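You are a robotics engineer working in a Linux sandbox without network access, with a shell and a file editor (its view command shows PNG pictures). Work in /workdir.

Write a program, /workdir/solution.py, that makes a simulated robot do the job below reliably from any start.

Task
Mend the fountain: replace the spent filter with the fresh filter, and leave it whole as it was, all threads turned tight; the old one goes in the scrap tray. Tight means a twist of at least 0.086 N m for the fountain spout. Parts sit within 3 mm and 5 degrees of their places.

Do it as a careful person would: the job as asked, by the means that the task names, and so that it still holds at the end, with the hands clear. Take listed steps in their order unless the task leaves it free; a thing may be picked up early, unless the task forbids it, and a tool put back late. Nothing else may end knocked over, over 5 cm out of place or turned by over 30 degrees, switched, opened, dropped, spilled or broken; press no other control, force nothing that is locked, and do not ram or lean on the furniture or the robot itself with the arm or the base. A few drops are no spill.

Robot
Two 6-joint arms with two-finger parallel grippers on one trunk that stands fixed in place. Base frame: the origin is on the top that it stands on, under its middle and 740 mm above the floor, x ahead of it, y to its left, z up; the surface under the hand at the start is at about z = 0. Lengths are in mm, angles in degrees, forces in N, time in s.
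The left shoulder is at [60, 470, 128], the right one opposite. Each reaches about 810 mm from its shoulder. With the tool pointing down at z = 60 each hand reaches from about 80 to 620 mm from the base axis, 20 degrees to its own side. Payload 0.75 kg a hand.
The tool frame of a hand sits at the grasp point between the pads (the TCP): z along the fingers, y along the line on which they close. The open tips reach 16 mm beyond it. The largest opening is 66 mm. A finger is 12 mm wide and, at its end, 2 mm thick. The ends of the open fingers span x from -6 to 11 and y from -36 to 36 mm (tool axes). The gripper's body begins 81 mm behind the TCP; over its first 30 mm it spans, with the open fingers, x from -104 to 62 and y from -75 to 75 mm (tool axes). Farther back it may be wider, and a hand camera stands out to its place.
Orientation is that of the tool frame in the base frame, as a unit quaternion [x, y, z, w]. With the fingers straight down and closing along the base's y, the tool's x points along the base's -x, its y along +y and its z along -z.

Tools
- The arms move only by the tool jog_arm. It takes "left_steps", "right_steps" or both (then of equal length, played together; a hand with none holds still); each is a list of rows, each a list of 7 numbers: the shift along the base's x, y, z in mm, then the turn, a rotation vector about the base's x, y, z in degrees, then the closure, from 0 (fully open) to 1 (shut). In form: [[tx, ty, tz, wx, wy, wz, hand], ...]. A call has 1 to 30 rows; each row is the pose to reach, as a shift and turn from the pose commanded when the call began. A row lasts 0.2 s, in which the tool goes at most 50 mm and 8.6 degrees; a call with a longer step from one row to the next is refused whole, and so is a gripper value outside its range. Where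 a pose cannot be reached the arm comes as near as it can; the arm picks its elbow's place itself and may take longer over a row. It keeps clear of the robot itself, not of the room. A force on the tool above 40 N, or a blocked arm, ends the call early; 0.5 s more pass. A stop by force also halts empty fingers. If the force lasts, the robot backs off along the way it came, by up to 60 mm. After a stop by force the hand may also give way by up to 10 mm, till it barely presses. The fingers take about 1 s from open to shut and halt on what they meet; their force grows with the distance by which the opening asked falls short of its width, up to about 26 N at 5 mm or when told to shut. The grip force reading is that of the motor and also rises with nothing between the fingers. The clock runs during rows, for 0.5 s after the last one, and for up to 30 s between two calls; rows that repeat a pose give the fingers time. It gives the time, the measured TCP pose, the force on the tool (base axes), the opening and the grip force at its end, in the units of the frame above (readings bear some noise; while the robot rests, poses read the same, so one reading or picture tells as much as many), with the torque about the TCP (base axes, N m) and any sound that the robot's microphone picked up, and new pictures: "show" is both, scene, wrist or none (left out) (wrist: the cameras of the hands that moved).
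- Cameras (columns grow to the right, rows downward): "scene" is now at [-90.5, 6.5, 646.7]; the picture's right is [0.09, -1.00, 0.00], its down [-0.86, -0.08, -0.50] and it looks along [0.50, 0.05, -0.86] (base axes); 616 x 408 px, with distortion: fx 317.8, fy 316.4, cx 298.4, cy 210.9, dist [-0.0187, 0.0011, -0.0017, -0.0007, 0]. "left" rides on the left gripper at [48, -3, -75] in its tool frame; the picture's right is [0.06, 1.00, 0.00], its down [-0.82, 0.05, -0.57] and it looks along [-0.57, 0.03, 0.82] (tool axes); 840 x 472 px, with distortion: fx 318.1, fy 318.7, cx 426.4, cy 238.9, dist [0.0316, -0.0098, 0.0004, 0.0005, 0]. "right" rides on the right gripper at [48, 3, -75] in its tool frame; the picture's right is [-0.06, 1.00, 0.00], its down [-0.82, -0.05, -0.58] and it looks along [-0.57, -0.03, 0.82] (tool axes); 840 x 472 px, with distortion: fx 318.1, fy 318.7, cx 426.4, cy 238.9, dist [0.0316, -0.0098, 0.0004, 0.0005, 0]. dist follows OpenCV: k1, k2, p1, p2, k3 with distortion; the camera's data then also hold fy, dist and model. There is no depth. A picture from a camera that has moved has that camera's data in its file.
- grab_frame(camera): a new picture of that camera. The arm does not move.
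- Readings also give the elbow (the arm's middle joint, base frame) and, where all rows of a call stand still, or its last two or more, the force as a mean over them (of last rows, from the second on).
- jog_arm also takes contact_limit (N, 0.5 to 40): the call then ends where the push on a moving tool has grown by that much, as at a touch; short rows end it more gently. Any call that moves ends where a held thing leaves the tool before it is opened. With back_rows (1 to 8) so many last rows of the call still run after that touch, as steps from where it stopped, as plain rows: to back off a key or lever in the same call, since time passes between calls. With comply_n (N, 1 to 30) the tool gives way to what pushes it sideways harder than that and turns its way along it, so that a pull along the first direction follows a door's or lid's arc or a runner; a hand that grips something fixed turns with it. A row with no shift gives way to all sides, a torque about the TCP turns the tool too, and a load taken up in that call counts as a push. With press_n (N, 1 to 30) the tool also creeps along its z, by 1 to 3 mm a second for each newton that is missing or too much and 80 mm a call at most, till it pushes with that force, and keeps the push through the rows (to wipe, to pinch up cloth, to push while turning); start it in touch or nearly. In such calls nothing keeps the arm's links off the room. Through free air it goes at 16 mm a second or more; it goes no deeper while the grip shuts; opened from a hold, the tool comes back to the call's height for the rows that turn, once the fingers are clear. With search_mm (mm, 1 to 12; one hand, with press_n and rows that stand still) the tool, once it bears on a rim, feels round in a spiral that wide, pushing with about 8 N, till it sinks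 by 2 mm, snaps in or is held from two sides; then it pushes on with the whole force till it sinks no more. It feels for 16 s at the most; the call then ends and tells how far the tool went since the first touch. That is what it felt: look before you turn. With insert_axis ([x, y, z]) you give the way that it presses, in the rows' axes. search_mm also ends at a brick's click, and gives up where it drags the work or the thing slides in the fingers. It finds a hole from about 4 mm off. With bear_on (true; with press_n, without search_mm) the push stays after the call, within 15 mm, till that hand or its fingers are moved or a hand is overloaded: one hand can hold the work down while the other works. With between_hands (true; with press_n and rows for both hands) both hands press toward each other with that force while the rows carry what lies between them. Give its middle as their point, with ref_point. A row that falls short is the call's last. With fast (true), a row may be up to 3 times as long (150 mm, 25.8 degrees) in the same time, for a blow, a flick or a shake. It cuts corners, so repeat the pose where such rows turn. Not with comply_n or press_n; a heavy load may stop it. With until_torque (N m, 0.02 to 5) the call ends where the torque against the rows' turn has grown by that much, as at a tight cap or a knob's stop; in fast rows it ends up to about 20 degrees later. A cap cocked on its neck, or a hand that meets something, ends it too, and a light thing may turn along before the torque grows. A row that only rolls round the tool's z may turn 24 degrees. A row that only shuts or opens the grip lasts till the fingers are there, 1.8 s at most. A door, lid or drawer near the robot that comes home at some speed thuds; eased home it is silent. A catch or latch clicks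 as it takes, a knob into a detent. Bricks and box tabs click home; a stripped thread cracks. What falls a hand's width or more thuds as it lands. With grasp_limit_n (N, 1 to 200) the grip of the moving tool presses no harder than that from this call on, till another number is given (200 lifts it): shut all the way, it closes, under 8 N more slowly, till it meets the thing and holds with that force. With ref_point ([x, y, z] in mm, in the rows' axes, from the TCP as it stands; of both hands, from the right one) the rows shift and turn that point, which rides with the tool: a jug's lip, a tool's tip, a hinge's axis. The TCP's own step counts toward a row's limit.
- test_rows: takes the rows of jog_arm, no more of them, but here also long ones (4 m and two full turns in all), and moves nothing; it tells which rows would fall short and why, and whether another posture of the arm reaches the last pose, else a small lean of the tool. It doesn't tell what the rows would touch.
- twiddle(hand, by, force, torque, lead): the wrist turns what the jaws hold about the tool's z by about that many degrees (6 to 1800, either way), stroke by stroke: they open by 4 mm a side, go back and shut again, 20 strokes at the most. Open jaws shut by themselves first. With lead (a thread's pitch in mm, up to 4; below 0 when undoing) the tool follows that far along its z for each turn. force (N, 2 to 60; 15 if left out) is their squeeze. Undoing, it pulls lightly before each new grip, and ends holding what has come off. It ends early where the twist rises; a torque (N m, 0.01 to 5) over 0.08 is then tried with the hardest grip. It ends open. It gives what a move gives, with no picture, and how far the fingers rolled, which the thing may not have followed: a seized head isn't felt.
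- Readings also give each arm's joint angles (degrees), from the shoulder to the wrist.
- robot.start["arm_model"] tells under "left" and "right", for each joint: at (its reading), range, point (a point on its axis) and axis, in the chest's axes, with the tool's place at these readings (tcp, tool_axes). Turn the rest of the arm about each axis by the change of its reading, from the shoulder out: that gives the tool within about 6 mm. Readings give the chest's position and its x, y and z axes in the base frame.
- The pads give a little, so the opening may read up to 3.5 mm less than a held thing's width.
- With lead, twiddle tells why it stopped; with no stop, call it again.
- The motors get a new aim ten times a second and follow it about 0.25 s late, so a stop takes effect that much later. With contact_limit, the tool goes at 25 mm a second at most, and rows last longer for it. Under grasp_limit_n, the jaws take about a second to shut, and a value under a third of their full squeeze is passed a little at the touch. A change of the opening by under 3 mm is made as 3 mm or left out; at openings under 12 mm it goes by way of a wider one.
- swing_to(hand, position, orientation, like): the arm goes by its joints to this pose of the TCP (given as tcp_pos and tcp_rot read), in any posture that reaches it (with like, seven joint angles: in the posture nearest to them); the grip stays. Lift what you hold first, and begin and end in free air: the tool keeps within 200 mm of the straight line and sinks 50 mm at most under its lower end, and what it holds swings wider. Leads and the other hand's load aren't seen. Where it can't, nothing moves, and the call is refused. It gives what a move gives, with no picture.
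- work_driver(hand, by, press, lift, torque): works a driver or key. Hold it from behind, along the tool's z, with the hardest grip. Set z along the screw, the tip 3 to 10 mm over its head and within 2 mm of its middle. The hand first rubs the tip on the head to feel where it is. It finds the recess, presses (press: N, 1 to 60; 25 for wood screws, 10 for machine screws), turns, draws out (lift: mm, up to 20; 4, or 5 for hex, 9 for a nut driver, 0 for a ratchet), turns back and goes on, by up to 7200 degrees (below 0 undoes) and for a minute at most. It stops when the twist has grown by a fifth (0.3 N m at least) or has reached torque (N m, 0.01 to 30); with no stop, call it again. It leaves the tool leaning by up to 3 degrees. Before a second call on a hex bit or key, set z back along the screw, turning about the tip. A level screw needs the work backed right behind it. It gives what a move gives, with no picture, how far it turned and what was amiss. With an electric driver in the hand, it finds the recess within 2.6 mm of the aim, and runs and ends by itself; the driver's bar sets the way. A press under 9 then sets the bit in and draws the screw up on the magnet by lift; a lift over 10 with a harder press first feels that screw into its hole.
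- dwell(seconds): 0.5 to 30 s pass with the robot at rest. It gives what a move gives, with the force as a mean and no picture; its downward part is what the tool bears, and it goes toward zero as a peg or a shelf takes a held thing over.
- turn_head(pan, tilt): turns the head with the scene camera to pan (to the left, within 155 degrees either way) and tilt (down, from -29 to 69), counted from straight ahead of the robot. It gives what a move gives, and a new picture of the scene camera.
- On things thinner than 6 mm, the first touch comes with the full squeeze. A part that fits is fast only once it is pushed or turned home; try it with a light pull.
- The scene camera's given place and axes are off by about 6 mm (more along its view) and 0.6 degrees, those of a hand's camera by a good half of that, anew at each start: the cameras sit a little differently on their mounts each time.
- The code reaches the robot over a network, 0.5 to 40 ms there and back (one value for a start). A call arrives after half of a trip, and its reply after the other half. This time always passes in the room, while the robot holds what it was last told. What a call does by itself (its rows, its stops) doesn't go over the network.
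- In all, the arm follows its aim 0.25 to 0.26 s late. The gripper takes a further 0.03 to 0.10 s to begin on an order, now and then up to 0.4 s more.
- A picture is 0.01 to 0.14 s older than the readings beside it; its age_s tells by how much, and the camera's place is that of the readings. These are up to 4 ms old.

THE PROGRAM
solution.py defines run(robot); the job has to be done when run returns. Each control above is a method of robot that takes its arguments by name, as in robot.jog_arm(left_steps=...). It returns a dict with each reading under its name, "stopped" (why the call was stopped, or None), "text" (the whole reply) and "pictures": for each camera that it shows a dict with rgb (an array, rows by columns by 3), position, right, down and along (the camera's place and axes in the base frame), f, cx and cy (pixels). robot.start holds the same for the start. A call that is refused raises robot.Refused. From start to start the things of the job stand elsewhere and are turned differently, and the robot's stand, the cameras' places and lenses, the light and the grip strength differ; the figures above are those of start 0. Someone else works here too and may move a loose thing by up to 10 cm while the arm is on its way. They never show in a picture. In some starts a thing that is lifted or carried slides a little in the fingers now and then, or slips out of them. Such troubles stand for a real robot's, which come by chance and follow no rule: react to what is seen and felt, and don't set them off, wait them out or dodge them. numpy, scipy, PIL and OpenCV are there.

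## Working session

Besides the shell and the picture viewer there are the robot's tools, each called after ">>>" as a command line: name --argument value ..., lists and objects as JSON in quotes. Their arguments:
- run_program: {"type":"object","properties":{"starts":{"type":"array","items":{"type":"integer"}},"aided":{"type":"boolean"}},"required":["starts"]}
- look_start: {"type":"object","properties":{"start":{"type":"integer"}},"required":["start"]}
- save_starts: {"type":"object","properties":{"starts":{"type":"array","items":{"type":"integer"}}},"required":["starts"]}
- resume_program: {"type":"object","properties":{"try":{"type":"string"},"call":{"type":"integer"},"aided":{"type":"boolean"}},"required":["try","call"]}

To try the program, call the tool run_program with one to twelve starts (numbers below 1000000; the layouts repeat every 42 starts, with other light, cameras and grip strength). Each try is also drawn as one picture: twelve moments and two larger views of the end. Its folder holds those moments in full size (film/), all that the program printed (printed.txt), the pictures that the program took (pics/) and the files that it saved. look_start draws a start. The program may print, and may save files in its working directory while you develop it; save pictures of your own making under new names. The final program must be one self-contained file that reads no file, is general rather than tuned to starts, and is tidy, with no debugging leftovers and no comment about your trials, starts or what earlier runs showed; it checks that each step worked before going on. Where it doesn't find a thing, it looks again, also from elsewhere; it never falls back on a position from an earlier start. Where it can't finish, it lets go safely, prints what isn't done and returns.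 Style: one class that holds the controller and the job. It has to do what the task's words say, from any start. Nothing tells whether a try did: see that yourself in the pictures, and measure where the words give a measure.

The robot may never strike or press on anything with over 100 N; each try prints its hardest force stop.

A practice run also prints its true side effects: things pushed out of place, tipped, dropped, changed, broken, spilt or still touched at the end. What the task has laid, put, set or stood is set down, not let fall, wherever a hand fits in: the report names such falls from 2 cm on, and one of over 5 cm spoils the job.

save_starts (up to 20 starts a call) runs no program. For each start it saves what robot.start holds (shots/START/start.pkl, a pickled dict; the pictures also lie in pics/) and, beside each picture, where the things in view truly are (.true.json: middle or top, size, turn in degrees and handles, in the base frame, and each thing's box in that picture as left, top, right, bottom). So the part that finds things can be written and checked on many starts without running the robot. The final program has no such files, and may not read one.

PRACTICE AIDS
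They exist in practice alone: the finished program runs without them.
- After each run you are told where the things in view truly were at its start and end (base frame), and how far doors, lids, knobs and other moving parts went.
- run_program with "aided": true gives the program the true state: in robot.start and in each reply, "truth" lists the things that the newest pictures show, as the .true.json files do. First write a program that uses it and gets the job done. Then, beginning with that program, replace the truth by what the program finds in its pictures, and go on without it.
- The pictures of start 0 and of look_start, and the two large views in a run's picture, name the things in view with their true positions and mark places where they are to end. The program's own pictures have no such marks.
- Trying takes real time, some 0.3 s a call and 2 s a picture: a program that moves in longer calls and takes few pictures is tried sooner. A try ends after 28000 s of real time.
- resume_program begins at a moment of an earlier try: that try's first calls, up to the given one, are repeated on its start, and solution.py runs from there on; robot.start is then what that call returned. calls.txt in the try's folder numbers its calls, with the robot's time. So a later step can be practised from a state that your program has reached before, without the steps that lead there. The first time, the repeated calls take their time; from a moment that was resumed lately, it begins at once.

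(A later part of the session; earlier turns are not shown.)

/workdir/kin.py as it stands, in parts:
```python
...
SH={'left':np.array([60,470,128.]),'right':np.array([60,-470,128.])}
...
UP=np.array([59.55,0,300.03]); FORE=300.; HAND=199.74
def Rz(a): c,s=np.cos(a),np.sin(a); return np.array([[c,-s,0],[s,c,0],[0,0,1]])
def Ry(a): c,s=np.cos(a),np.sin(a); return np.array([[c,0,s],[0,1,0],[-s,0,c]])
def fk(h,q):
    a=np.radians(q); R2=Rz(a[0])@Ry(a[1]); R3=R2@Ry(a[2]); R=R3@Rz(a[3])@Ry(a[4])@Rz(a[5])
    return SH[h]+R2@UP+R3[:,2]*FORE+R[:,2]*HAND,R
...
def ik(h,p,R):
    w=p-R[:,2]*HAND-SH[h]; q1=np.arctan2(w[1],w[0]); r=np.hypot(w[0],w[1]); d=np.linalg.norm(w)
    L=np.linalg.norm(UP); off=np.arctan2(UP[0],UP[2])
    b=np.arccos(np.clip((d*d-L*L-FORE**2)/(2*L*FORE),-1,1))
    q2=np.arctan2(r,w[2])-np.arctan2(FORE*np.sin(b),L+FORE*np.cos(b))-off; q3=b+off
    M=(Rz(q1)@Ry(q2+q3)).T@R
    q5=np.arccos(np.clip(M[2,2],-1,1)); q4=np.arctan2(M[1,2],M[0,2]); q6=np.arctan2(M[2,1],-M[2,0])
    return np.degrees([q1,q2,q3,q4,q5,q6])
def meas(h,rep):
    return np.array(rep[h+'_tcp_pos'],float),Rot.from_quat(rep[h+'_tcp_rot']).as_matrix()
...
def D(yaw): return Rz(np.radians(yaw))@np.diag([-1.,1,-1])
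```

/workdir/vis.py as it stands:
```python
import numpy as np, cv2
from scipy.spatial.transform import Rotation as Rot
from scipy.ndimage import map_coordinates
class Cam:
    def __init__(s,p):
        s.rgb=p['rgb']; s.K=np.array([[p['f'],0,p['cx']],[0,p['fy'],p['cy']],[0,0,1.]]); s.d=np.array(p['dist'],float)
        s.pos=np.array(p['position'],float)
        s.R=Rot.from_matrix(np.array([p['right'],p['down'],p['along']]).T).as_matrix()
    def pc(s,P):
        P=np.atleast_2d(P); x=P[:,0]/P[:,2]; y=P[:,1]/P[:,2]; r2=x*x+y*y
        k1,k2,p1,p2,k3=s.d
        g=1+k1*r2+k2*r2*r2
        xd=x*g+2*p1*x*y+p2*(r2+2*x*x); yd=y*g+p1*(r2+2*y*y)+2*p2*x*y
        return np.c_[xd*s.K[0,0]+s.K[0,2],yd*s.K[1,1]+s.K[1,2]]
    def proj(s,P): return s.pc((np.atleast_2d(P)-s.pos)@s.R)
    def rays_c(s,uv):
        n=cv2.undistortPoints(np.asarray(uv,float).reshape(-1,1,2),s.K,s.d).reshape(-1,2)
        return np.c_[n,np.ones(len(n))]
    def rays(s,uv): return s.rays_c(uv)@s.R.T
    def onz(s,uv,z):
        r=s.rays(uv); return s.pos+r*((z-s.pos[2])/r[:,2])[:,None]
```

>>> run_program --starts '[0]'

```text
start 0: the program ran to its end; ended at 73 s after 45 calls; force stops 0; side effects: none; picture: runs/008_start0/film.png
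truly, at the start (base frame, mm): fountain basin middle [253.0, 26.0, 61.0], turned -81.0 degrees; fresh filter middle [285.0, -296.0, 15.0], turned -64.0 degrees; drinking dish middle [253.0, 26.0, 97.0], turned -81.0 degrees; fountain spout middle [253.0, 26.0, 128.0], turned -81.0 degrees; scrap top [271.0, 380.0, 4.0], turned -100.0 degrees; scrap tray middle [271.0, 380.0, 18.0], turned -100.0 degrees; leaflet middle [527.0, -119.0, 133.0], turned -90.0 degrees
truly, at the end (base frame, mm): fountain basin middle [253.0, 26.0, 61.0], turned -81.0 degrees; fresh filter middle [285.0, -296.0, 15.0], turned -64.0 degrees; drinking dish middle [253.0, 26.0, 97.0], turned -81.0 degrees; fountain spout middle [253.0, 26.0, 128.0], turned -81.0 degrees; scrap top [271.0, 380.0, 4.0], turned -100.0 degrees; scrap tray middle [271.0, 380.0, 18.0], turned -100.0 degrees; leaflet middle [527.0, -119.0, 133.0], turned -90.0 degrees
] 
mv [0.2, -0.2, 0.2, 0.2, 0.2, 0.2] 45.2 cmd-meas [ 0.45 -1.73 -0.3   0.03  0.27  0.35] tau [-0.37  1.05 -1.53 -0.25 -1.98 -0.11] 
mv [-0.2, 0.2, -0.2, -0.2, -0.2, -0.2] 45.9 cmd-meas [ 0.23 -1.52 -0.5  -0.17  0.06  0.13] tau [-0.26  0.72 -0.68 -0.16 -1.02  0.01] 
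mv [-0.2, 0.2, -0.2, -0.2, -0.2, -0.2] 46.6 cmd-meas [ 0.04 -1.37 -0.61 -0.27 -0.24 -0.05] tau [ 0.23  0.63  0.13  0.13 -0.23 -0.01] 
mv [-0.2, 0.2, -0.2, -0.2, -0.2, -0.2] 47.4 cmd-meas [-0.18 -1.19 -0.75 -0.06  0.09 -0.22] tau [ 0.24  0.65  0.29  0.19 -0.06  0.1 ] 
mv [-0.2, 0.2, -0.2, -0.2, -0.2, -0.2] 48.1 cmd-meas [-0.2  -0.98 -0.68 -0.25 -0.13 -0.12] tau [0.29 1.31 2.32 0.19 1.19 0.05] 
mv [-0.2, 0.2, -0.2, -0.2, -0.2, -0.2] 48.8 cmd-meas [-0.12 -0.74 -0.92 -0.33 -0.14 -0.03] tau [0.3  0.7  2.03 0.18 1.41 0.08] 
mv [-0.2, 0.2, -0.2, -0.2, -0.2, -0.2] 49.5 cmd-meas [-0.3  -0.56 -0.95 -0.02 -0.21 -0.16] tau [0.14 1.05 2.62 0.15 1.7  0.09] 
mv [-0.2, 0.2, -0.2, -0.2, -0.2, -0.2] 50.2 cmd-meas [-0.28 -0.7  -0.46 -0.17 -0.41 -0.14] tau [-0.16  0.53  2.82  0.04  2.12  0.11] 
mv [-0.2, 0.2, -0.2, -0.2, -0.2, -0.2] 51.1 cmd-meas [-0.38 -0.51 -0.7   0.18  0.33 -0.06] tau [ 0.18 -0.55 -1.43  0.07 -0.87  0.04] 
mv [-0.2, 0.2, -0.2, -0.2, -0.2, -0.2] 51.9 cmd-meas [-0.15 -0.31 -0.92 -0.12  0.19  0.17] tau [0.2  0.02 1.68 0.07 1.4  0.07] 
mv [-0.2, 0.2, -0.2, -0.2, -0.2, -0.2] 52.6 cmd-meas [-0.31 -0.2  -1.1  -0.01  0.17  0.03] tau [-0.02  0.2   1.58  0.05  1.33 -0.08] 
mv [30, -20, 25, 0, -5, 30] 56.1 cmd-meas [ 0.36 -1.57  0.11  0.   -0.1   0.48] tau [-0.33  0.28 -2.46 -0.29 -1.85 -0.08] 
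mv [3, -3, 3, 3, 3, 3] 57.8 cmd-meas [ 0.33 -1.33 -0.14  0.18  0.18  0.24] tau [-0.25 -0.01 -2.57 -0.15 -1.87 -0.09] 
dwell                  60.3 cmd-meas [ 0.3  -1.26 -0.24  0.17  0.21  0.2 ] tau [-0.35 -0.08 -2.24 -0.28 -1.57 -0.08] 
mv [-3, 3, -3, -3, -3, -3] 62.0 cmd-meas [-0.18 -0.4  -0.8  -0.27 -0.4  -0.07] tau [0.02 0.7  2.8  0.13 1.67 0.13] 
dwell                  64.5 cmd-meas [-0.16 -0.36 -0.78 -0.24 -0.29 -0.16] tau [0.18 0.42 2.32 0.21 1.45 0.07] 
mv [3, -3, 3, 3, 3, 3] 66.3 cmd-meas [ 0.32 -0.98 -0.41  0.21  0.26  0.34] tau [-0.2   0.18 -2.13 -0.17 -1.64 -0.11] 
dwell                  68.8 cmd-meas [ 0.34 -0.9  -0.53  0.12  0.24  0.24] tau [-0.22 -0.09 -2.33 -0.14 -1.57 -0.06] 
mv [-3, 3, -3, -3, -3, -3] 70.5 cmd-meas [-0.24 -0.41 -0.78 -0.34 -0.31 -0.36] tau [0.32 0.63 2.25 0.25 1.29 0.06] 
dwell                  73.0 cmd-meas [-0.19 -0.45 -0.7  -0.19  0.04 -0.31] tau [0.18 0.42 1.46 0.17 0.77 0.04]
```

```bash
cd /workdir; cat $(ls -d runs/*|tail -1)/printed.txt | grep -v '^right_\|^chest\|^head'
```

```text
swing                  3.8 cmd-meas [-0.   -0.2  -1.23  0.04  0.15 -0.45] tau [-0.52  0.66  2.9  -0.22  2.22  0.12] 
clock: 3.8
left_tcp_pos: [248.7, 52.5, 212.0]
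left_tcp_rot: [0.004, 1.0, 0.01, -0.005]
left_contact_force: [-5.2, 9.4, -3.2]
left_ft_torque: [0.07, 0.07, -0.12]
left_grip_width: 66.0
left_gripper_force: 0.1
left_joint angles: [65.6, 21.1, 0.0, 64.1, 0.1, 96.1, 65.1]
left_elbow: [127.1, 320.9, 385.8]
[-65.66  21.13  64.04  -0.04  96.12 -65.2 ] [-65.6  21.1  64.1  -0.1  96.1 -65.1]
dwell                  6.3 cmd-meas [-0.01 -0.35 -0.95  0.04  0.02 -0.46] tau [0.2  0.25 2.36 0.11 1.98 0.06] 
dwell                  16.8 cmd-meas [ 0.02 -0.53 -0.6  -0.06 -0.1  -0.1 ] tau [0.22 0.39 1.92 0.08 1.41 0.08] 
mv [3, -3, 3, 3, 3, 3] 18.5 cmd-meas [ 0.35 -1.47 -0.61  0.13  0.48  0.49] tau [-0.29 -0.25 -2.81 -0.15 -2.25 -0.09] 
dwell                  19.6 cmd-meas [ 0.36 -1.52 -0.54  0.08  0.37  0.37] tau [ 0.03 -0.38 -2.77 -0.02 -2.13 -0.13] 
dwell                  22.1 cmd-meas [ 0.32 -1.43 -0.64  0.07  0.37  0.33] tau [-0.22  0.04 -2.16 -0.13 -1.88 -0.08] 
mv [-3, 3, -3, -3, -3, -3] 23.8 cmd-meas [-0.1  -0.42 -0.9  -0.2  -0.22 -0.12] tau [0.32 1.14 3.06 0.22 2.09 0.07] 
dwell                  24.8 cmd-meas [-0.06 -0.46 -0.83 -0.2  -0.25 -0.2 ] tau [0.12 0.84 2.73 0.15 1.96 0.05] 
dwell                  27.3 cmd-meas [-0.05 -0.48 -0.77 -0.15 -0.19 -0.18] tau [-0.01  0.42  2.15  0.05  1.67  0.06] 
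mv [3, -3, 3, 3, 3, 3] 29.2 cmd-meas [ 0.3  -1.48 -0.43  0.07  0.22  0.19] tau [-0.26  0.19 -1.62 -0.13 -1.54 -0.08] 
dwell                  30.3 cmd-meas [ 0.27 -1.51 -0.37  0.06 -0.06  0.15] tau [-0.3   0.86 -0.24 -0.11 -0.76 -0.09] 
dwell                  32.8 cmd-meas [ 0.27 -1.39 -0.5   0.02  0.09  0.26] tau [-0.19  0.53 -0.43 -0.08 -0.71 -0.07] 
mv [-3, 3, -3, -3, -3, -3] 34.5 cmd-meas [-0.29 -0.48 -0.74 -0.31 -0.27 -0.09] tau [-0.03  0.63  2.76  0.1   2.07  0.09] 
dwell                  35.5 cmd-meas [-0.29 -0.56 -0.62 -0.26 -0.21 -0.08] tau [0.01 0.81 2.87 0.09 2.1  0.09] 
dwell                  38.0 cmd-meas [-0.26 -0.64 -0.46 -0.26 -0.29 -0.05] tau [-0.    0.97  2.9   0.07  2.03  0.08] 
mv [0.2, -0.2, 0.2, 0.2, 0.2, 0.2] 38.7 cmd-meas [-0.04 -0.69 -0.55 -0.07  0.3   0.17] tau [-0.18 -1.1  -1.73  0.01 -0.8  -0.  ] 
mv [0.2, -0.2, 0.2, 0.2, 0.2, 0.2] 39.5 cmd-meas [ 0.19 -0.97 -0.43  0.14  0.41  0.39] tau [-0.01 -0.91 -1.96  0.   -1.16 -0.12] 
mv [0.2, -0.2, 0.2, 0.2, 0.2, 0.2] 40.2 cmd-meas [ 0.32 -1.23 -0.18  0.15  0.19  0.39] tau [-0.02 -0.16 -1.31 -0.06 -1.12 -0.07] 
mv [0.2, -0.2, 0.2, 0.2, 0.2, 0.2] 40.9 cmd-meas [ 0.16 -1.35 -0.1   0.34  0.19  0.23] tau [-0.38 -1.07 -2.67 -0.23 -1.77 -0.1 ] 
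mv [0.2, -0.2, 0.2, 0.2, 0.2, 0.2] 41.6 cmd-meas [ 0.4  -1.54 -0.26 -0.   -0.15  0.29] tau [-0.3   0.73 -0.19 -0.2  -0.61 -0.1 ] 
mv [0.2, -0.2, 0.2, 0.2, 0.2, 0.2] 42.3 cmd-meas [ 0.29 -1.7  -0.14  0.13 -0.01  0.18] tau [-0.52 -0.12 -2.08 -0.27 -1.78 -0.07] 
mv [0.2, -0.2, 0.2, 0.2, 0.2, 0.2] 43.0 cmd-meas [ 0.41 -1.85  0.03  0.12  0.02  0.16] tau [-0.32 -0.11 -2.93 -0.23 -2.53 -0.04] 
mv [0.2, -0.2, 0.2, 0.2, 0.2, 0.2] 43.8 cmd-meas [ 0.22 -1.58 -0.39  0.1   0.22  0.07] tau [-0.02  0.31 -1.57 -0.08 -1.59 -0.01] 
mv [0.2, -0.2, 0.2, 0.2, 0.2, 0.2] 44.5 cmd-meas [ 0.31 -1.55 -0.49  0.09  0.33  0.36] tau [-0.53 -0.47 -3.06 -0.26 -2.28 -0.02] 
mv [0.2, -0.2, 0.2, 0.2, 0.2, 0.2] 45.2 cmd-meas [ 0.45 -1.73 -0.3   0.03  0.27  0.35] tau [-0.37  1.05 -1.53 -0.25 -1.98 -0.11] 
mv [-0.2, 0.2, -0.2, -0.2, -0.2, -0.2] 45.9 cmd-meas [ 0.23 -1.52 -0.5  -0.17  0.06  0.13] tau [-0.26  0.72 -0.68 -0.16 -1.02  0.01] 
mv [-0.2, 0.2, -0.2, -0.2, -0.2, -0.2] 46.6 cmd-meas [ 0.04 -1.37 -0.61 -0.27 -0.24 -0.05] tau [ 0.23  0.63  0.13  0.13 -0.23 -0.01] 
mv [-0.2, 0.2, -0.2, -0.2, -0.2, -0.2] 47.4 cmd-meas [-0.18 -1.19 -0.75 -0.06  0.09 -0.22] tau [ 0.24  0.65  0.29  0.19 -0.06  0.1 ] 
mv [-0.2, 0.2, -0.2, -0.2, -0.2, -0.2] 48.1 cmd-meas [-0.2  -0.98 -0.68 -0.25 -0.13 -0.12] tau [0.29 1.31 2.32 0.19 1.19 0.05] 
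mv [-0.2, 0.2, -0.2, -0.2, -0.2, -0.2] 48.8 cmd-meas [-0.12 -0.74 -0.92 -0.33 -0.14 -0.03] tau [0.3  0.7  2.03 0.18 1.41 0.08] 
mv [-0.2, 0.2, -0.2, -0.2, -0.2, -0.2] 49.5 cmd-meas [-0.3  -0.56 -0.95 -0.02 -0.21 -0.16] tau [0.14 1.05 2.62 0.15 1.7  0.09] 
mv [-0.2, 0.2, -0.2, -0.2, -0.2, -0.2] 50.2 cmd-meas [-0.28 -0.7  -0.46 -0.17 -0.41 -0.14] tau [-0.16  0.53  2.82  0.04  2.12  0.11] 
mv [-0.2, 0.2, -0.2, -0.2, -0.2, -0.2] 51.1 cmd-meas [-0.38 -0.51 -0.7   0.18  0.33 -0.06] tau [ 0.18 -0.55 -1.43  0.07 -0.87  0.04] 
mv [-0.2, 0.2, -0.2, -0.2, -0.2, -0.2] 51.9 cmd-meas [-0.15 -0.31 -0.92 -0.12  0.19  0.17] tau [0.2  0.02 1.68 0.07 1.4  0.07] 
mv [-0.2, 0.2, -0.2, -0.2, -0.2, -0.2] 52.6 cmd-meas [-0.31 -0.2  -1.1  -0.01  0.17  0.03] tau [-0.02  0.2   1.58  0.05  1.33 -0.08] 
mv [30, -20, 25, 0, -5, 30] 56.1 cmd-meas [ 0.36 -1.57  0.11  0.   -0.1   0.48] tau [-0.33  0.28 -2.46 -0.29 -1.85 -0.08] 
mv [3, -3, 3, 3, 3, 3] 57.8 cmd-meas [ 0.33 -1.33 -0.14  0.18  0.18  0.24] tau [-0.25 -0.01 -2.57 -0.15 -1.87 -0.09] 
dwell                  60.3 cmd-meas [ 0.3  -1.26 -0.24  0.17  0.21  0.2 ] tau [-0.35 -0.08 -2.24 -0.28 -1.57 -0.08] 
mv [-3, 3, -3, -3, -3, -3] 62.0 cmd-meas [-0.18 -0.4  -0.8  -0.27 -0.4  -0.07] tau [0.02 0.7  2.8  0.13 1.67 0.13] 
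dwell                  64.5 cmd-meas [-0.16 -0.36 -0.78 -0.24 -0.29 -0.16] tau [0.18 0.42 2.32 0.21 1.45 0.07] 
mv [3, -3, 3, 3, 3, 3] 66.3 cmd-meas [ 0.32 -0.98 -0.41  0.21  0.26  0.34] tau [-0.2   0.18 -2.13 -0.17 -1.64 -0.11] 
dwell                  68.8 cmd-meas [ 0.34 -0.9  -0.53  0.12  0.24  0.24] tau [-0.22 -0.09 -2.33 -0.14 -1.57 -0.06] 
mv [-3, 3, -3, -3, -3, -3] 70.5 cmd-meas [-0.24 -0.41 -0.78 -0.34 -0.31 -0.36] tau [0.32 0.63 2.25 0.25 1.29 0.06] 
dwell                  73.0 cmd-meas [-0.19 -0.45 -0.7  -0.19  0.04 -0.31] tau [0.18 0.42 1.46 0.17 0.77 0.04] 
```

```bash
cd /workdir; cat > solution.py <<'EOF'
import sys; sys.path.insert(0,'/workdir')
from kin import *
import pickle
LOG=[]
def run(robot):
    rng=np.random.default_rng(1)
    Q={}
    for h,sg in(('left',1),('right',-1)):
        p=np.array([250.,300*sg,260]); r=robot.swing_to(hand=h,position=list(p),orientation=[0,1,0,0]); Q[h]=ik(h,p,D(0))
    def mv(tag,dq,n,hold=0):
        k={}
        for h in Q:
            q0=Q[h]; p0,R0=fk(h,q0); rows=[]
            for i in list(range(1,n+1))+[n]*hold:
                p,R=fk(h,q0+np.array(dq[h])*i/n)
                rows.append([*map(float,p-p0),*map(float,Rot.from_matrix(R@R0.T).as_rotvec(degrees=True)),0])
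            Q[h]=q0+dq[h]; k[h+'_steps']=rows
        r=robot.jog_arm(**k); LOG.append((tag,{h:Q[h].copy() for h in Q},r))
    z=np.zeros(6)
    for i in range(12): mv('zero',{h:z for h in Q},1)
    for i in range(25): mv('small',{h:z+.1 for h in Q},1)
    for i in range(6): mv('zero',{h:z for h in Q},3)
    for i in range(25): mv('small3',{h:z-.1 for h in Q},1,2)
    for i in range(14):
        dq={}
        for h,sg in(('left',1),('right',-1)):
            a=rng.uniform(-.5,.3)*sg; r=rng.uniform(200,500)
            p=SH[h]+[r*np.cos(a),r*np.sin(a),0]; p[2]=rng.uniform(200,230)
            p[0]=min(p[0],330); p[1]=sg*rng.uniform(130,450)
            dq[h]=ik(h,p,D(rng.uniform(-30,30)))-Q[h]
        mv('big',dq,16)
        for j in range(5):
            mv('mid',{h:rng.choice([-1,1],6)*rng.uniform(1.2,2,6) for h in Q},3,2*(j%2))
    pickle.dump(LOG,open('log.pkl','wb'))
    print('done')
EOF
```

```text
(no output)
```

>>> run_program --starts '[0,6,9]'

```text
start 0: the program ran to its end; ended at 207 s after 154 calls; force stops 0; side effects: none; picture: runs/009_start0/film.png
truly, at the start (base frame, mm): fountain basin middle [253.0, 26.0, 61.0], turned -81.0 degrees; fresh filter middle [285.0, -296.0, 15.0], turned -64.0 degrees; drinking dish middle [253.0, 26.0, 97.0], turned -81.0 degrees; fountain spout middle [253.0, 26.0, 128.0], turned -81.0 degrees; scrap top [271.0, 380.0, 4.0], turned -100.0 degrees; scrap tray middle [271.0, 380.0, 18.0], turned -100.0 degrees; leaflet middle [527.0, -119.0, 133.0], turned -90.0 degrees
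truly, at the end (base frame, mm): fountain basin middle [253.0, 26.0, 61.0], turned -81.0 degrees; fresh filter middle [285.0, -296.0, 15.0], turned -64.0 degrees; drinking dish middle [253.0, 26.0, 97.0], turned -81.0 degrees; fountain spout middle [253.0, 26.0, 128.0], turned -81.0 degrees; scrap top [271.0, 380.0, 4.0], turned -100.0 degrees; leaflet middle [527.0, -119.0, 133.0], turned -90.0 degrees; scrap tray middle [271.0, 380.0, 18.0], turned -100.0 degrees
done

start 6: the program ran to its end; ended at 209 s after 154 calls; force stops 0; side effects: none; picture: runs/009_start6/film.png
truly, at the start (base frame, mm): fountain basin middle [257.0, 3.0, 61.0], turned -35.0 degrees; fresh filter middle [349.0, -249.0, 15.0], turned 150.0 degrees; drinking dish middle [257.0, 3.0, 97.0], turned -35.0 degrees; fountain spout middle [257.0, 3.0, 128.0], turned -35.0 degrees; scrap top [333.0, 262.0, 4.0], turned -128.0 degrees; scrap tray middle [333.0, 262.0, 18.0], turned -128.0 degrees; leaflet middle [559.0, -75.0, 133.0], turned -88.0 degrees
truly, at the end (base frame, mm): fountain basin middle [257.0, 3.0, 61.0], turned -35.0 degrees; fresh filter middle [349.0, -249.0, 15.0], turned 150.0 degrees; drinking dish middle [257.0, 3.0, 97.0], turned -35.0 degrees; fountain spout middle [257.0, 3.0, 128.0], turned -35.0 degrees; scrap top [333.0, 262.0, 4.0], turned -128.0 degrees; leaflet middle [559.0, -75.0, 133.0], turned -88.0 degrees; scrap tray middle [333.0, 262.0, 18.0], turned -128.0 degrees
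done

start 9: the program ran to its end; ended at 204 s after 154 calls; force stops 0; side effects: none; picture: runs/009_start9/film.png
truly, at the start (base frame, mm): fountain basin middle [265.0, 23.0, 61.0], turned -44.0 degrees; fresh filter middle [313.0, -262.0, 15.0], turned 160.0 degrees; drinking dish middle [265.0, 23.0, 97.0], turned -44.0 degrees; fountain spout middle [265.0, 23.0, 128.0], turned -44.0 degrees; scrap top [354.0, 273.0, 4.0], turned -110.0 degrees; scrap tray middle [354.0, 273.0, 18.0], turned -110.0 degrees; leaflet middle [556.0, 6.0, 133.0], turned -89.0 degrees
truly, at the end (base frame, mm): fountain basin middle [265.0, 23.0, 61.0], turned -44.0 degrees; fresh filter middle [313.0, -262.0, 15.0], turned 160.0 degrees; drinking dish middle [265.0, 23.0, 97.0], turned -44.0 degrees; fountain spout middle [265.0, 23.0, 128.0], turned -44.0 degrees; scrap top [354.0, 273.0, 4.0], turned -110.0 degrees; scrap tray middle [354.0, 273.0, 18.0], turned -110.0 degrees; leaflet middle [556.0, 6.0, 133.0], turned -89.0 degrees
done
```

```bash
cd /workdir; cat > id1.py <<'EOF'
import pickle,glob,sys
from kin import *
np.set_printoptions(suppress=True,linewidth=200,precision=2)
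fs=sorted(glob.glob('runs/*/log.pkl'))[-3:]
L=pickle.load(open(fs[0],'rb'))
for t,Q,r in L[:68]:
    h='left';print(t,Q[h]-ik(h,*meas(h,r)),r[h+'_tcp_pos'],(meas(h,r)[0]-fk(h,Q[h])[0]))
def grav(q):
    a=np.radians(q); e=(Ry(a[1])@UP)[0]/1000; f=np.sin(a[1]+a[2])*.3; t=np.sin(a[1]+a[2]+a[4])*.2
    return e,f,t
for f in fs:
  L=pickle.load(open(f,'rb'))
  for h in('left','right'):
    X=[];Y=[];S=[]
    for i in range(69,len(L)):
        t,Q,r=L[i]; d=Q[h]-L[i-1][1][h]
        if t=='mid' or t=='big': X.append(grav(Q[h]));Y.append(Q[h]-ik(h,*meas(h,r)));S.append(np.sign(d)*(abs(d)>1.1))
    X,Y,S=map(np.array,(X,Y,S)); o=[]
    for j in range(6):
        A=np.c_[S[:,j],np.ones(len(S))] if j in(0,3,5) else np.c_[S[:,j],X[:,0],X[:,1],X[:,2]] if j==1 else np.c_[S[:,j],X[:,1],X[:,2]] if j==2 else np.c_[S[:,j],X[:,2],np.ones(len(S))]
        k=S[:,j]!=0
        c=np.linalg.lstsq(A[k],Y[k,j],rcond=None)[0]; o.append('%s sd%.2f'%(c,(A[k]@c-Y[k,j]).std()))
    print(f[5:15],h,' | '.join(o))
EOF
python3 id1.py
```

```text
zero [-0.32 -0.78 -0.27  0.02 -0.   -0.43] [251.6, 300.4, 255.1] [ 1.6  0.4 -4.9]
zero [-0.32 -0.78 -0.27  0.02 -0.   -0.43] [251.6, 300.4, 255.1] [ 1.6  0.4 -4.9]
zero [-0.3  -0.77 -0.29  0.02 -0.   -0.42] [251.5, 300.4, 255.1] [ 1.5  0.4 -4.9]
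zero [-0.29 -0.75 -0.32  0.02  0.01 -0.4 ] [251.4, 300.4, 255.0] [ 1.4  0.4 -5. ]
zero [-0.29 -0.75 -0.32  0.02  0.01 -0.4 ] [251.4, 300.4, 255.0] [ 1.4  0.4 -5. ]
zero [-0.27 -0.74 -0.33  0.02  0.01 -0.39] [251.3, 300.4, 255.0] [ 1.3  0.4 -5. ]
zero [-0.29 -0.72 -0.36  0.02  0.03 -0.4 ] [251.3, 300.5, 254.9] [ 1.3  0.5 -5.1]
zero [-0.28 -0.71 -0.37  0.02  0.03 -0.39] [251.2, 300.5, 254.9] [ 1.2  0.5 -5.1]
zero [-0.28 -0.71 -0.37  0.02  0.03 -0.39] [251.2, 300.5, 254.9] [ 1.2  0.5 -5.1]
zero [-0.26 -0.7  -0.39  0.02  0.03 -0.37] [251.1, 300.5, 254.9] [ 1.1  0.5 -5.1]
zero [-0.26 -0.7  -0.39  0.02  0.03 -0.37] [251.1, 300.5, 254.9] [ 1.1  0.5 -5.1]
zero [-0.26 -0.69 -0.41  0.02  0.04 -0.37] [251.1, 300.5, 254.8] [ 1.1  0.5 -5.2]
small [-0.16 -0.54 -0.33  0.12  0.12 -0.28] [250.9, 300.7, 254.9] [ 0.68 -0.17 -4.14]
small [-0.12 -0.5  -0.18  0.29  0.14 -0.23] [250.9, 300.7, 254.9] [ 0.47 -1.04 -3.18]
small [ 0.1  -0.41 -0.18 -0.04 -0.04 -0.04] [250.6, 302.2, 254.4] [-0.03 -0.41 -2.72]
small [ 0.12 -0.25 -0.5   0.14  0.34 -0.01] [250.3, 302.6, 252.5] [-0.53 -0.89 -3.67]
small [ 0.2  -0.23 -0.35 -0.11  0.17  0.03] [250.7, 304.0, 252.4] [-0.32 -0.37 -2.83]
small [ 0.24 -0.17 -0.37  0.06  0.19  0.08] [250.3, 304.4, 251.6] [-0.91 -0.85 -2.69]
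small [ 0.11 -0.12 -0.23  0.14  0.14 -0.06] [250.8, 305.4, 251.6] [-0.6  -0.73 -1.76]
small [ 0.07  0.01 -0.23  0.22  0.14 -0.21] [250.7, 306.4, 251.3] [-0.88 -0.62 -1.13]
small [ 0.05 -0.23 -0.22  0.02 -0.04 -0.14] [251.3, 307.9, 249.4] [-0.45 -0.01 -2.1 ]
small [ 0.11 -0.16 -0.23  0.19  0.12 -0.07] [251.2, 307.9, 248.7] [-0.72 -0.9  -1.88]
small [ 0.07 -0.06 -0.2   0.26 -0.04 -0.  ] [250.8, 309.2, 248.4] [-1.29 -0.49 -1.27]
small [ 0.22 -0.16 -0.08  0.01 -0.06  0.01] [251.5, 309.9, 247.7] [-0.74 -0.68 -1.06]
small [ 0.02 -0.1  -0.06  0.17  0.08 -0.19] [252.2, 310.8, 247.1] [-0.2  -0.68 -0.75]
small [ 0.23 -0.16 -0.02  0.24  0.08 -0.1 ] [251.8, 310.6, 246.1] [-0.75 -1.78 -0.85]
small [ 0.18 -0.17 -0.    0.14 -0.09 -0.05] [251.9, 312.3, 245.3] [-0.79 -0.98 -0.76]
small [ 0.23 -0.17 -0.04  0.21 -0.07  0.11] [251.7, 312.9, 244.2] [-1.13 -1.28 -0.97]
small [ 0.23 -0.42  0.03  0.15 -0.32 -0.01] [251.9, 314.0, 242.7] [-1.06 -1.08 -1.58]
small [ 0.31 -0.31  0.1   0.25 -0.2   0.07] [251.9, 314.1, 242.6] [-1.19 -1.89 -0.8 ]
small [ 0.35 -0.21 -0.03  0.08 -0.09  0.09] [252.1, 315.5, 241.5] [-1.12 -1.39 -1.02]
small [ 0.32 -0.04 -0.2   0.16  0.04  0.18] [251.8, 316.6, 240.5] [-1.53 -1.2  -1.15]
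small [ 0.27  0.01 -0.26  0.21  0.05  0.13] [251.7, 317.7, 239.5] [-1.75 -1.01 -1.29]
small [ 0.15 -0.23 -0.24  0.14 -0.14 -0.01] [252.2, 319.3, 237.8] [-1.36 -0.32 -2.13]
small [ 0.23 -0.21 -0.14  0.22 -0.12  0.07] [252.2, 319.5, 237.5] [-1.46 -1.04 -1.57]
small [ 0.19 -0.08 -0.25  0.22  0.09  0.03] [252.5, 320.5, 236.6] [-1.26 -0.95 -1.62]
small [-0.03  0.07 -0.43  0.34  0.17 -0.07] [252.4, 322.2, 235.5] [-1.45 -0.17 -1.88]
zero [ 0.06  0.08 -0.54  0.03  0.3   0.01] [252.9, 322.7, 235.0] [-0.95  0.33 -2.38]
zero [ 0.07 -0.03 -0.48  0.01  0.18  0.02] [252.9, 322.7, 234.9] [-0.95  0.33 -2.48]
zero [ 0.06 -0.02 -0.51  0.01  0.2   0.  ] [252.9, 322.8, 234.8] [-0.95  0.43 -2.58]
zero [ 0.06 -0.02 -0.52  0.01  0.22  0.  ] [252.9, 322.8, 234.7] [-0.95  0.43 -2.68]
zero [ 0.07 -0.   -0.56  0.01  0.23  0.02] [252.8, 322.8, 234.6] [-1.05  0.43 -2.78]
zero [ 0.05  0.01 -0.57  0.01  0.23 -0.  ] [252.8, 322.9, 234.6] [-1.05  0.53 -2.78]
small3 [-0.03 -0.13 -0.65 -0.1  -0.01 -0.09] [252.5, 323.1, 234.6] [-1.26  1.65 -3.62]
small3 [-0.13 -0.23 -0.76  0.05 -0.05 -0.17] [252.1, 322.3, 234.5] [-1.56  1.76 -4.57]
small3 [-0.25 -0.29 -0.88 -0.02  0.17 -0.28] [252.8, 321.7, 234.4] [-0.76  2.08 -5.53]
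small3 [-0.18 -0.47 -0.9  -0.18 -0.02 -0.1 ] [252.6, 321.2, 234.5] [-0.85  2.49 -6.29]
small3 [-0.3  -0.53 -0.93 -0.02 -0.   -0.2 ] [252.5, 320.2, 234.9] [-0.83  2.4  -6.75]
small3 [-0.37 -0.64 -0.79 -0.1  -0.16 -0.4 ] [252.9, 319.7, 236.0] [-0.32  2.81 -6.52]
small3 [-0.42 -0.66 -0.91  0.07 -0.12 -0.42] [252.4, 318.6, 236.2] [-0.69  2.61 -7.2 ]
small3 [-0.4  -0.69 -0.92 -0.05  0.03 -0.29] [252.9, 317.6, 236.8] [-0.06  2.52 -7.48]
small3 [-0.32 -0.78 -0.75 -0.12 -0.19 -0.21] [252.7, 316.6, 238.2] [-0.13  2.42 -6.97]
small3 [-0.38 -0.9  -0.73  0.04 -0.34 -0.26] [252.3, 315.6, 238.7] [-0.39  2.32 -7.36]
small3 [-0.55 -0.93 -0.84  0.05 -0.09 -0.42] [253.0, 314.9, 238.8] [ 0.45  2.52 -8.15]
small3 [-0.45 -0.82 -0.96 -0.16 -0.06 -0.21] [252.7, 314.5, 239.6] [ 0.3   3.02 -8.25]
small3 [-0.24 -0.9  -0.8  -0.04 -0.13  0.01] [252.1, 312.3, 240.9] [-0.14  1.72 -7.86]
small3 [-0.2  -0.92 -0.83 -0.19 -0.14  0.05] [252.1, 311.7, 241.6] [ 0.01  2.01 -8.07]
small3 [-0.07 -0.91 -0.79 -0.16 -0.09  0.19] [251.7, 310.1, 242.7] [-0.22  1.3  -7.88]
small3 [-0.19 -0.95 -0.76 -0.25 -0.22  0.07] [251.9, 310.0, 243.6] [ 0.15  2.09 -7.9 ]
small3 [-0.19 -0.88 -0.84 -0.07 -0.13  0.09] [251.3, 308.7, 244.4] [-0.28  1.68 -8.03]
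small3 [-0.1  -0.9  -0.86 -0.22 -0.14  0.17] [251.2, 307.9, 245.1] [-0.2   1.77 -8.26]
small3 [-0.19 -0.81 -0.91  0.03 -0.01 -0.23] [250.8, 306.6, 246.1] [-0.41  1.35 -8.19]
small3 [-0.19 -0.87 -0.97 -0.14 -0.11 -0.01] [250.7, 306.4, 246.5] [-0.32  2.03 -8.73]
small3 [ 0.03 -0.95 -0.83 -0.28 -0.22  0.2 ] [250.4, 305.0, 247.8] [-0.43  1.51 -8.37]
small3 [-0.13 -0.7  -0.96 -0.17  0.15  0.07] [250.7, 304.1, 249.1] [ 0.07  1.49 -8.02]
small3 [-0.01 -0.8  -0.87 -0.18 -0.07  0.19] [250.0, 303.0, 250.1] [-0.43  1.26 -7.98]
small3 [-0.11 -0.88 -0.8  -0.11 -0.19 -0.01] [249.9, 302.3, 251.0] [-0.32  1.43 -8.04]
small3 [ 0.03 -0.9  -0.83 -0.18 -0.12  0.25] [249.6, 301.0, 251.7] [-0.4  1.  -8.3]
009_start0 left [0.32 0.02] sd0.14 | [ 0.46 -2.11 -2.16 -1.23] sd0.14 | [ 0.39 -1.75  0.55] sd0.16 | [ 0.14 -0.05] sd0.11 | [ 0.13 -3.51  0.01] sd0.16 | [ 0.27 -0.02] sd0.18
009_start0 right [0.27 0.05] sd0.11 | [ 0.47 -2.62 -1.93 -1.06] sd0.17 | [ 0.4  -2.07  1.34] sd0.16 | [ 0.14 -0.06] sd0.12 | [ 0.14 -3.1   0.05] sd0.16 | [0.27 0.07] sd0.17
009_start6 left [ 0.31 -0.01] sd0.15 | [ 0.44 -3.46 -2.04 -0.09] sd0.15 | [ 0.44 -1.99 -1.17] sd0.16 | [ 0.15 -0.05] sd0.11 | [ 0.09 -2.06  0.02] sd0.16 | [0.33 0.01] sd0.21
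009_start6 right [0.29 0.05] sd0.11 | [ 0.48 -2.92 -2.09 -1.26] sd0.13 | [ 0.41 -1.92  1.17] sd0.15 | [0.14 0.01] sd0.11 | [ 0.1  -2.29  0.  ] sd0.15 | [0.23 0.05] sd0.16
009_start9 left [0.36 0.07] sd0.13 | [ 0.46 -2.52 -2.05  0.52] sd0.16 | [ 0.43 -1.84 -1.31] sd0.17 | [0.15 0.  ] sd0.12 | [ 0.09 -2.16 -0.02] sd0.19 | [0.31 0.03] sd0.19
009_start9 right [0.28 0.09] sd0.17 | [ 0.47 -2.36 -2.12 -1.17] sd0.15 | [ 0.48 -2.01 -0.84] sd0.16 | [ 0.12 -0.08] sd0.11 | [ 0.12 -1.09  0.04] sd0.16 | [0.37 0.1 ] sd0.22
```

```bash
cd /workdir
cat > ctl.py <<'EOF'
import pickle, numpy as np, cv2
from scipy.optimize import least_squares
from kin import *
from vis import *
np.set_printoptions(suppress=True,linewidth=200,precision=2)
FR=np.array([.3,.46,.42,.14,.12,.28])
LOG=[]
def sag(q):
    a=np.radians(q); e=(Ry(a[1])@UP)[0]/1000; f=np.sin(a[1]+a[2])*.3; t=np.sin(a[1]+a[2]+a[4])*.2
    return np.array([0,-2.6*e-2.05*f-2*t,-1.95*f-2*t,0,-2.3*t,0])
def rvec(R): return Rot.from_matrix(R).as_rotvec(degrees=True)
def rmat(v): return Rot.from_rotvec(np.array(v,float),degrees=True).as_matrix()
class Arm:
    def __init__(s,robot,h,grip=0):
        s.r=robot;s.h=h;s.rep=robot.start;s.grip=grip;s.b=np.zeros(6); s.read(s.rep); s.qc=s.q+sag(s.q)
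    def read(s,rep):
        s.rep=rep; s.p,s.R=meas(s.h,rep); s.q=ik(s.h,s.p,s.R); s.w=rep[s.h+'_grip_width']
    def note(s,tag,rep):
        s.read(rep); LOG.append((tag,s.h,s.qc.copy(),rep)); h=s.h
        ex=[l for l in rep['text'].split('\n') if not l.startswith(('clock','left_','right_','chest','head','left joints','right joints'))]
        print(len(LOG)-1,tag,rep['clock'],s.p,'tilt',s.R[:2,2]*57.3,'off',s.qc-s.q-sag(s.q),'F',rep[h+'_contact_force'],'Tz',rep[h+'_ft_torque'][2],'w',s.w,rep[h+'_gripper_force'],ex or '')
    def swing(s,p,R):
        q=ik(s.h,np.array(p,float),R); s.qc=q+sag(q)+s.b; p,R=fk(s.h,s.qc)
        s.note('swing',s.r.swing_to(hand=s.h,position=list(map(float,p)),orientation=list(map(float,Rot.from_matrix(R).as_quat()))))
    def send(s,tag,Q,**k):
        p0,R0=fk(s.h,s.qc); rows=[]
        for q in Q:
            p,R=fk(s.h,q); rows.append([*map(float,p-p0),*map(float,rvec(R@R0.T)),float(s.grip)])
        rep=s.r.jog_arm(**{s.h+'_steps':rows},**k); s.qc=np.array(Q[-1]); s.note(tag,rep); return rep
    def line(s,p,R,step=20,ang=6,learn=.4,**k):
        p=np.array(p,float); w=rvec(R@s.R.T)
        n=int(min(30,max(1,np.ceil(np.linalg.norm(p-s.p)/step),np.ceil(np.linalg.norm(w)/ang))))
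        q0=s.q; Q=[]; sg=np.zeros(6); prev=q0
        for i in range(1,n+1):
            q=ik(s.h,s.p+(p-s.p)*i/n,rmat(w*i/n)@s.R); sg=np.clip((q-prev)*n/.1,-1,1); prev=q
            Q.append(q+sag(q)+FR*sg+s.b)
        rep=s.send('line',Q,**k)
        s.b+=learn*np.clip(q-s.q,-.5,.5)
        print('      err',s.p-p,rvec(s.R@R.T))
        return rep
    def go(s,p,R,tol=.8,n=5,**k):
        for i in range(n):
            s.line(p,R,**k)
            if np.linalg.norm((s.p-p)*[1,1,.6])<tol and np.linalg.norm(rvec(s.R@R.T)[:2])<.5: break
    def setgrip(s,g,**k):
        s.grip=g; return s.send('grip',[s.qc],**k)
    def relax(s):
        return s.send('relax',[s.q+sag(s.q)+s.b])
    def pic(s,cam=None):
        cam=cam or s.h
        r=s.r.grab_frame(camera=cam); LOG.append(('pic',s.h,s.qc.copy(),{**s.rep,**r})); s.truth=r.get('truth',[])
        return Cam(r['pictures'][cam])
    def T(s,*names):
        for t in s.truth:
            if any(n in t['name'] for n in names): print('     T',t['name'],t.get('centre'),t.get('yaw'),t.get('tilt'),t.get('foot_top_z'),t.get('size'))
def holes(c):
    g=cv2.GaussianBlur(c.rgb.astype(np.float32).mean(2),(0,0),.7)
    bg=cv2.morphologyEx(g,cv2.MORPH_CLOSE,cv2.getStructuringElement(cv2.MORPH_ELLIPSE,(25,25)))
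    d=1-g/np.maximum(bg,1)
    n,lab,st,cen=cv2.connectedComponentsWithStats(((d>.25)&(bg>70)).astype(np.uint8))
    H=[]
    for i in range(1,n):
        x,y,w,h,a=st[i]
        if 6<a<450 and a>.5*w*h and max(w,h)<2.6*min(w,h) and y>0 and x>0 and x+w<g.shape[1] and y+h<g.shape[0]: H.append(cen[i])
    return np.array(H)
def dishpose(c,guess,z=91.):
    """returns R,t of the dish frame (origin on axis at hole plane) in the read base frame"""
    H=holes(c); P=c.onz(H,z)[:,:2]
    g=np.mgrid[-30:31:1.5,-30:31:1.5].reshape(2,-1).T+guess[:2]
    best=max(((np.exp(-((np.linalg.norm(P[None]-g[:,None],axis=2)-r)/2.5)**2).sum(1),r) for r in np.arange(73,98,2)),key=lambda a:a[0].max())
    ctr=g[best[0].argmax()]; r=best[1]; ok=abs(np.linalg.norm(P-ctr,axis=1)-r)<5; H=H[ok]
    rays=c.rays(H)
    def plane(x):
        R=rmat([x[3],x[4],0]); o=R.T@(c.pos-x[:3]); d=rays@R
        return o[:2]+d[:,:2]*(-o[2]/d[:,2])[:,None]
    k=85/r; x=np.r_[c.pos+(np.r_[ctr,z]-c.pos)*k,0,0]
    def res(x,w):
        Q=plane(x); a=np.arctan2(Q[:,1],Q[:,0]); ph=np.angle(np.exp(24j*a).sum())
        return np.r_[np.hypot(*Q.T)-85,w*85*np.angle(np.exp(1j*(24*a-ph)))/24,x[3:5]*.02]
    for w,f in((0,1),(.3,.7),(1,.3)): x=least_squares(res,x,args=(w,),loss='cauchy',f_scale=f).x
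    e=res(x,1); n=len(H); e=np.hypot(e[:n],e[n:2*n]); Q=plane(x)
    ph=np.angle(np.exp(24j*np.arctan2(Q[:,1],Q[:,0]))[e<1].sum())/24
    return rmat([x[3],x[4],0])@Rz(ph),x[:3],int((e<.7).sum()),float(np.median(e))
def save(): pickle.dump(LOG,open('log.pkl','wb'))
EOF
cat > solution.py <<'EOF'
import sys; sys.path.insert(0,'/workdir')
from ctl import *
def run(robot):
    L=Arm(robot,'left'); Rr=Arm(robot,'right')
    try:
        Rr.swing([253,-170,230],D(90)); Rr.line([253,-150,170],rmat([20,0,0])@D(90))
        L.swing([253,26,210],D(-150))
        ctr=np.array([253,26,91.])
        def look():
            nonlocal ctr
            Rd,ctr,n,e=dishpose(L.pic(),ctr); up=Rd[:,2]; L.T('spout','basin')
            print('   dish',ctr,up*57.3,n,e,'in tool',L.R.T@(ctr+up*45-L.p),L.R.T@up*57.3)
            return ctr,up
        def frame(up,yaw): return rmat(np.cross([0,0,1],up)*57.3)@D(yaw)
        for z in(80,45):
            c,up=look(); L.go(c+up*z,frame(up,-150))
        for k in range(8):
            c,up=look()
            L.setgrip(1,grasp_limit_n=20)
            q=L.qc.copy(); L.send('roll',[q+[0,0,0,0,0,-15*i] for i in range(1,13)])
            L.pic('right'); L.pic(); L.T('spout','basin')
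            L.setgrip(0)
            q=L.qc.copy(); L.send('back',[q+[0,0,0,0,0,20*i] for i in range(1,10)])
            c,up=look(); L.go(c+up*45,frame(up,-150))
    finally: save()
EOF
```

```text
(no output)
```

>>> run_program --starts '[0]' --aided true

```text
start 0: the program ran to its end; ended at 90 s after 93 calls; force stops 0; side effects: none; picture: runs/010_start0/film.png
truly, at the start (base frame, mm): fountain basin middle [253.0, 26.0, 61.0], turned -81.0 degrees; fresh filter middle [285.0, -296.0, 15.0], turned -64.0 degrees; drinking dish middle [253.0, 26.0, 97.0], turned -81.0 degrees; fountain spout middle [253.0, 26.0, 128.0], turned -81.0 degrees; scrap top [271.0, 380.0, 4.0], turned -100.0 degrees; scrap tray middle [271.0, 380.0, 18.0], turned -100.0 degrees; leaflet middle [527.0, -119.0, 133.0], turned -90.0 degrees
truly, at the end (base frame, mm): fountain basin middle [249.0, -9.0, 61.0], turned -55.0 degrees; fresh filter middle [285.0, -296.0, 15.0], turned -64.0 degrees; drinking dish middle [249.0, -10.0, 97.0], turned -55.0 degrees; fountain spout middle [312.0, 0.0, 107.0], turned -100.0 degrees; scrap top [271.0, 380.0, 4.0], turned -100.0 degrees; leaflet middle [527.0, -119.0, 133.0], turned -90.0 degrees; scrap tray middle [271.0, 380.0, 18.0], turned -100.0 degrees
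  0.19  0.05] F [4.4, -10.6, 1.1] Tz 0.06 w 65.8 0.1 
      err [ 0.74 -0.21 -3.75] [0.08 0.06 0.05]
79 line 77.5 [250.3 -19.9 129.2] tilt [ 3.53 -0.36] off [-0.34 -0.65 -0.68  0.12  0.26 -0.2 ] F [0.2, -1.1, -4.1] Tz 0.1 w 65.8 0.1 
      err [ 0.14  0.59 -4.05] [ 0.42  0.15 -0.08]
80 line 78.2 [250.7 -20.  131.4] tilt [ 3.82 -0.52] off [-0.19 -0.59 -0.69 -0.13  0.28 -0.44] F [0.5, -1.6, -3.6] Tz -0.08 w 65.8 0.0 
      err [ 0.54  0.49 -1.85] [ 0.26 -0.14 -0.05]
81 line 78.9 [250.2 -20.3 132.2] tilt [ 3.6  -0.58] off [-0.08 -0.67 -0.51 -0.13  0.08 -0.21] F [0.4, -2.5, -4.3] Tz -0.05 w 65.8 0.2 
      err [ 0.04  0.19 -1.05] [0.19 0.09 0.05]
     T fountain basin [249.0, -9.0, 61.0] -55.0 0 [0.0, 123.0] [200.0, 200.0, 122.0]
     T fountain spout [249.0, -9.0, 134.0] 90.0 0 [118.0, 150.0] [46.0, 46.0, 32.0]
   dish [252.92 -21.17  88.39] [-3.77  0.85 57.17] 13 0.03450632266035208 in tool [-0.26  0.1  -1.1 ] [ -0.02  -0.32 -57.3 ]
83 grip 81.2 [249.1 -21.  137. ] tilt [ 3.6  -1.05] off [ 0.   -0.31 -0.23  0.03 -0.12 -0.3 ] F [4.3, -9.9, 2.1] Tz -0.06 w 40.5 18.1 
84 roll 84.1 [254.4 -19.8 140.7] tilt [ 3.99 -1.19] off [-0.47 -0.23  0.33 -0.27 -0.46 -1.01] F [3.4, -3.6, 2.2] Tz -0.08 w 40.5 17.7 
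     T fountain basin [249.0, -9.0, 61.0] -55.0 0 [0.0, 123.0] [200.0, 200.0, 122.0]
     T fountain spout [259.0, -11.0, 140.0] -88.0 13 [118.0, 162.0] [46.0, 46.0, 32.0]
87 grip 85.3 [252.8 -21.2 140.9] tilt [ 3.72 -1.49] off [-0.39 -0.26  0.43  0.08 -0.34 -0.46] F [3.7, -7.6, 1.0] Tz -0.04 w 66.0 0.0 
88 back 87.6 [253.  -21.8 140.9] tilt [ 3.94 -1.75] off [-0.34 -0.13  0.19 -0.03  0.09  0.69] F [1.9, -3.1, -0.2] Tz 0.03 w 66.0 0.1 
     T fountain basin [249.0, -9.0, 61.0] -55.0 0 [0.0, 123.0] [200.0, 200.0, 122.0]
     T fountain spout [312.0, 0.0, 107.0] -100.0 180 [91.0, 123.0] [46.0, 46.0, 32.0]
   dish [253.57 -21.43  88.22] [-3.74  0.8  57.17] 13 0.05092541555852624 in tool [-1.84 -2.55  7.57] [ -0.32   0.92 -57.29]
90 line 88.4 [251.1 -22.1 138.2] tilt [ 4.13 -1.27] off [-0.31  0.54  0.9  -0.07 -0.29  0.15] F [0.4, 0.8, 2.2] Tz 0.1 w 66.0 0.1 
      err [ 0.47 -1.3   5.08] [-0.46 -0.4  -0.08]
91 line 89.2 [249.6 -21.6 135.3] tilt [ 3.68 -0.91] off [ 0.29  0.41  0.91 -0.13 -0.49 -0.15] F [-0.4, 0.9, 2.4] Tz -0.05 w 66.0 0.1 
      err [-1.03 -0.8   2.18] [-0.11  0.05 -0.1 ]
92 line 89.9 [251.3 -21.1 133.3] tilt [ 3.82 -0.99] off [ 0.23 -0.02  0.58  0.06 -0.06 -0.18] F [1.3, -6.1, 2.0] Tz -0.01 w 66.0 0.1 
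      err [ 0.67 -0.3   0.18] [-0.19 -0.09  0.04]
```

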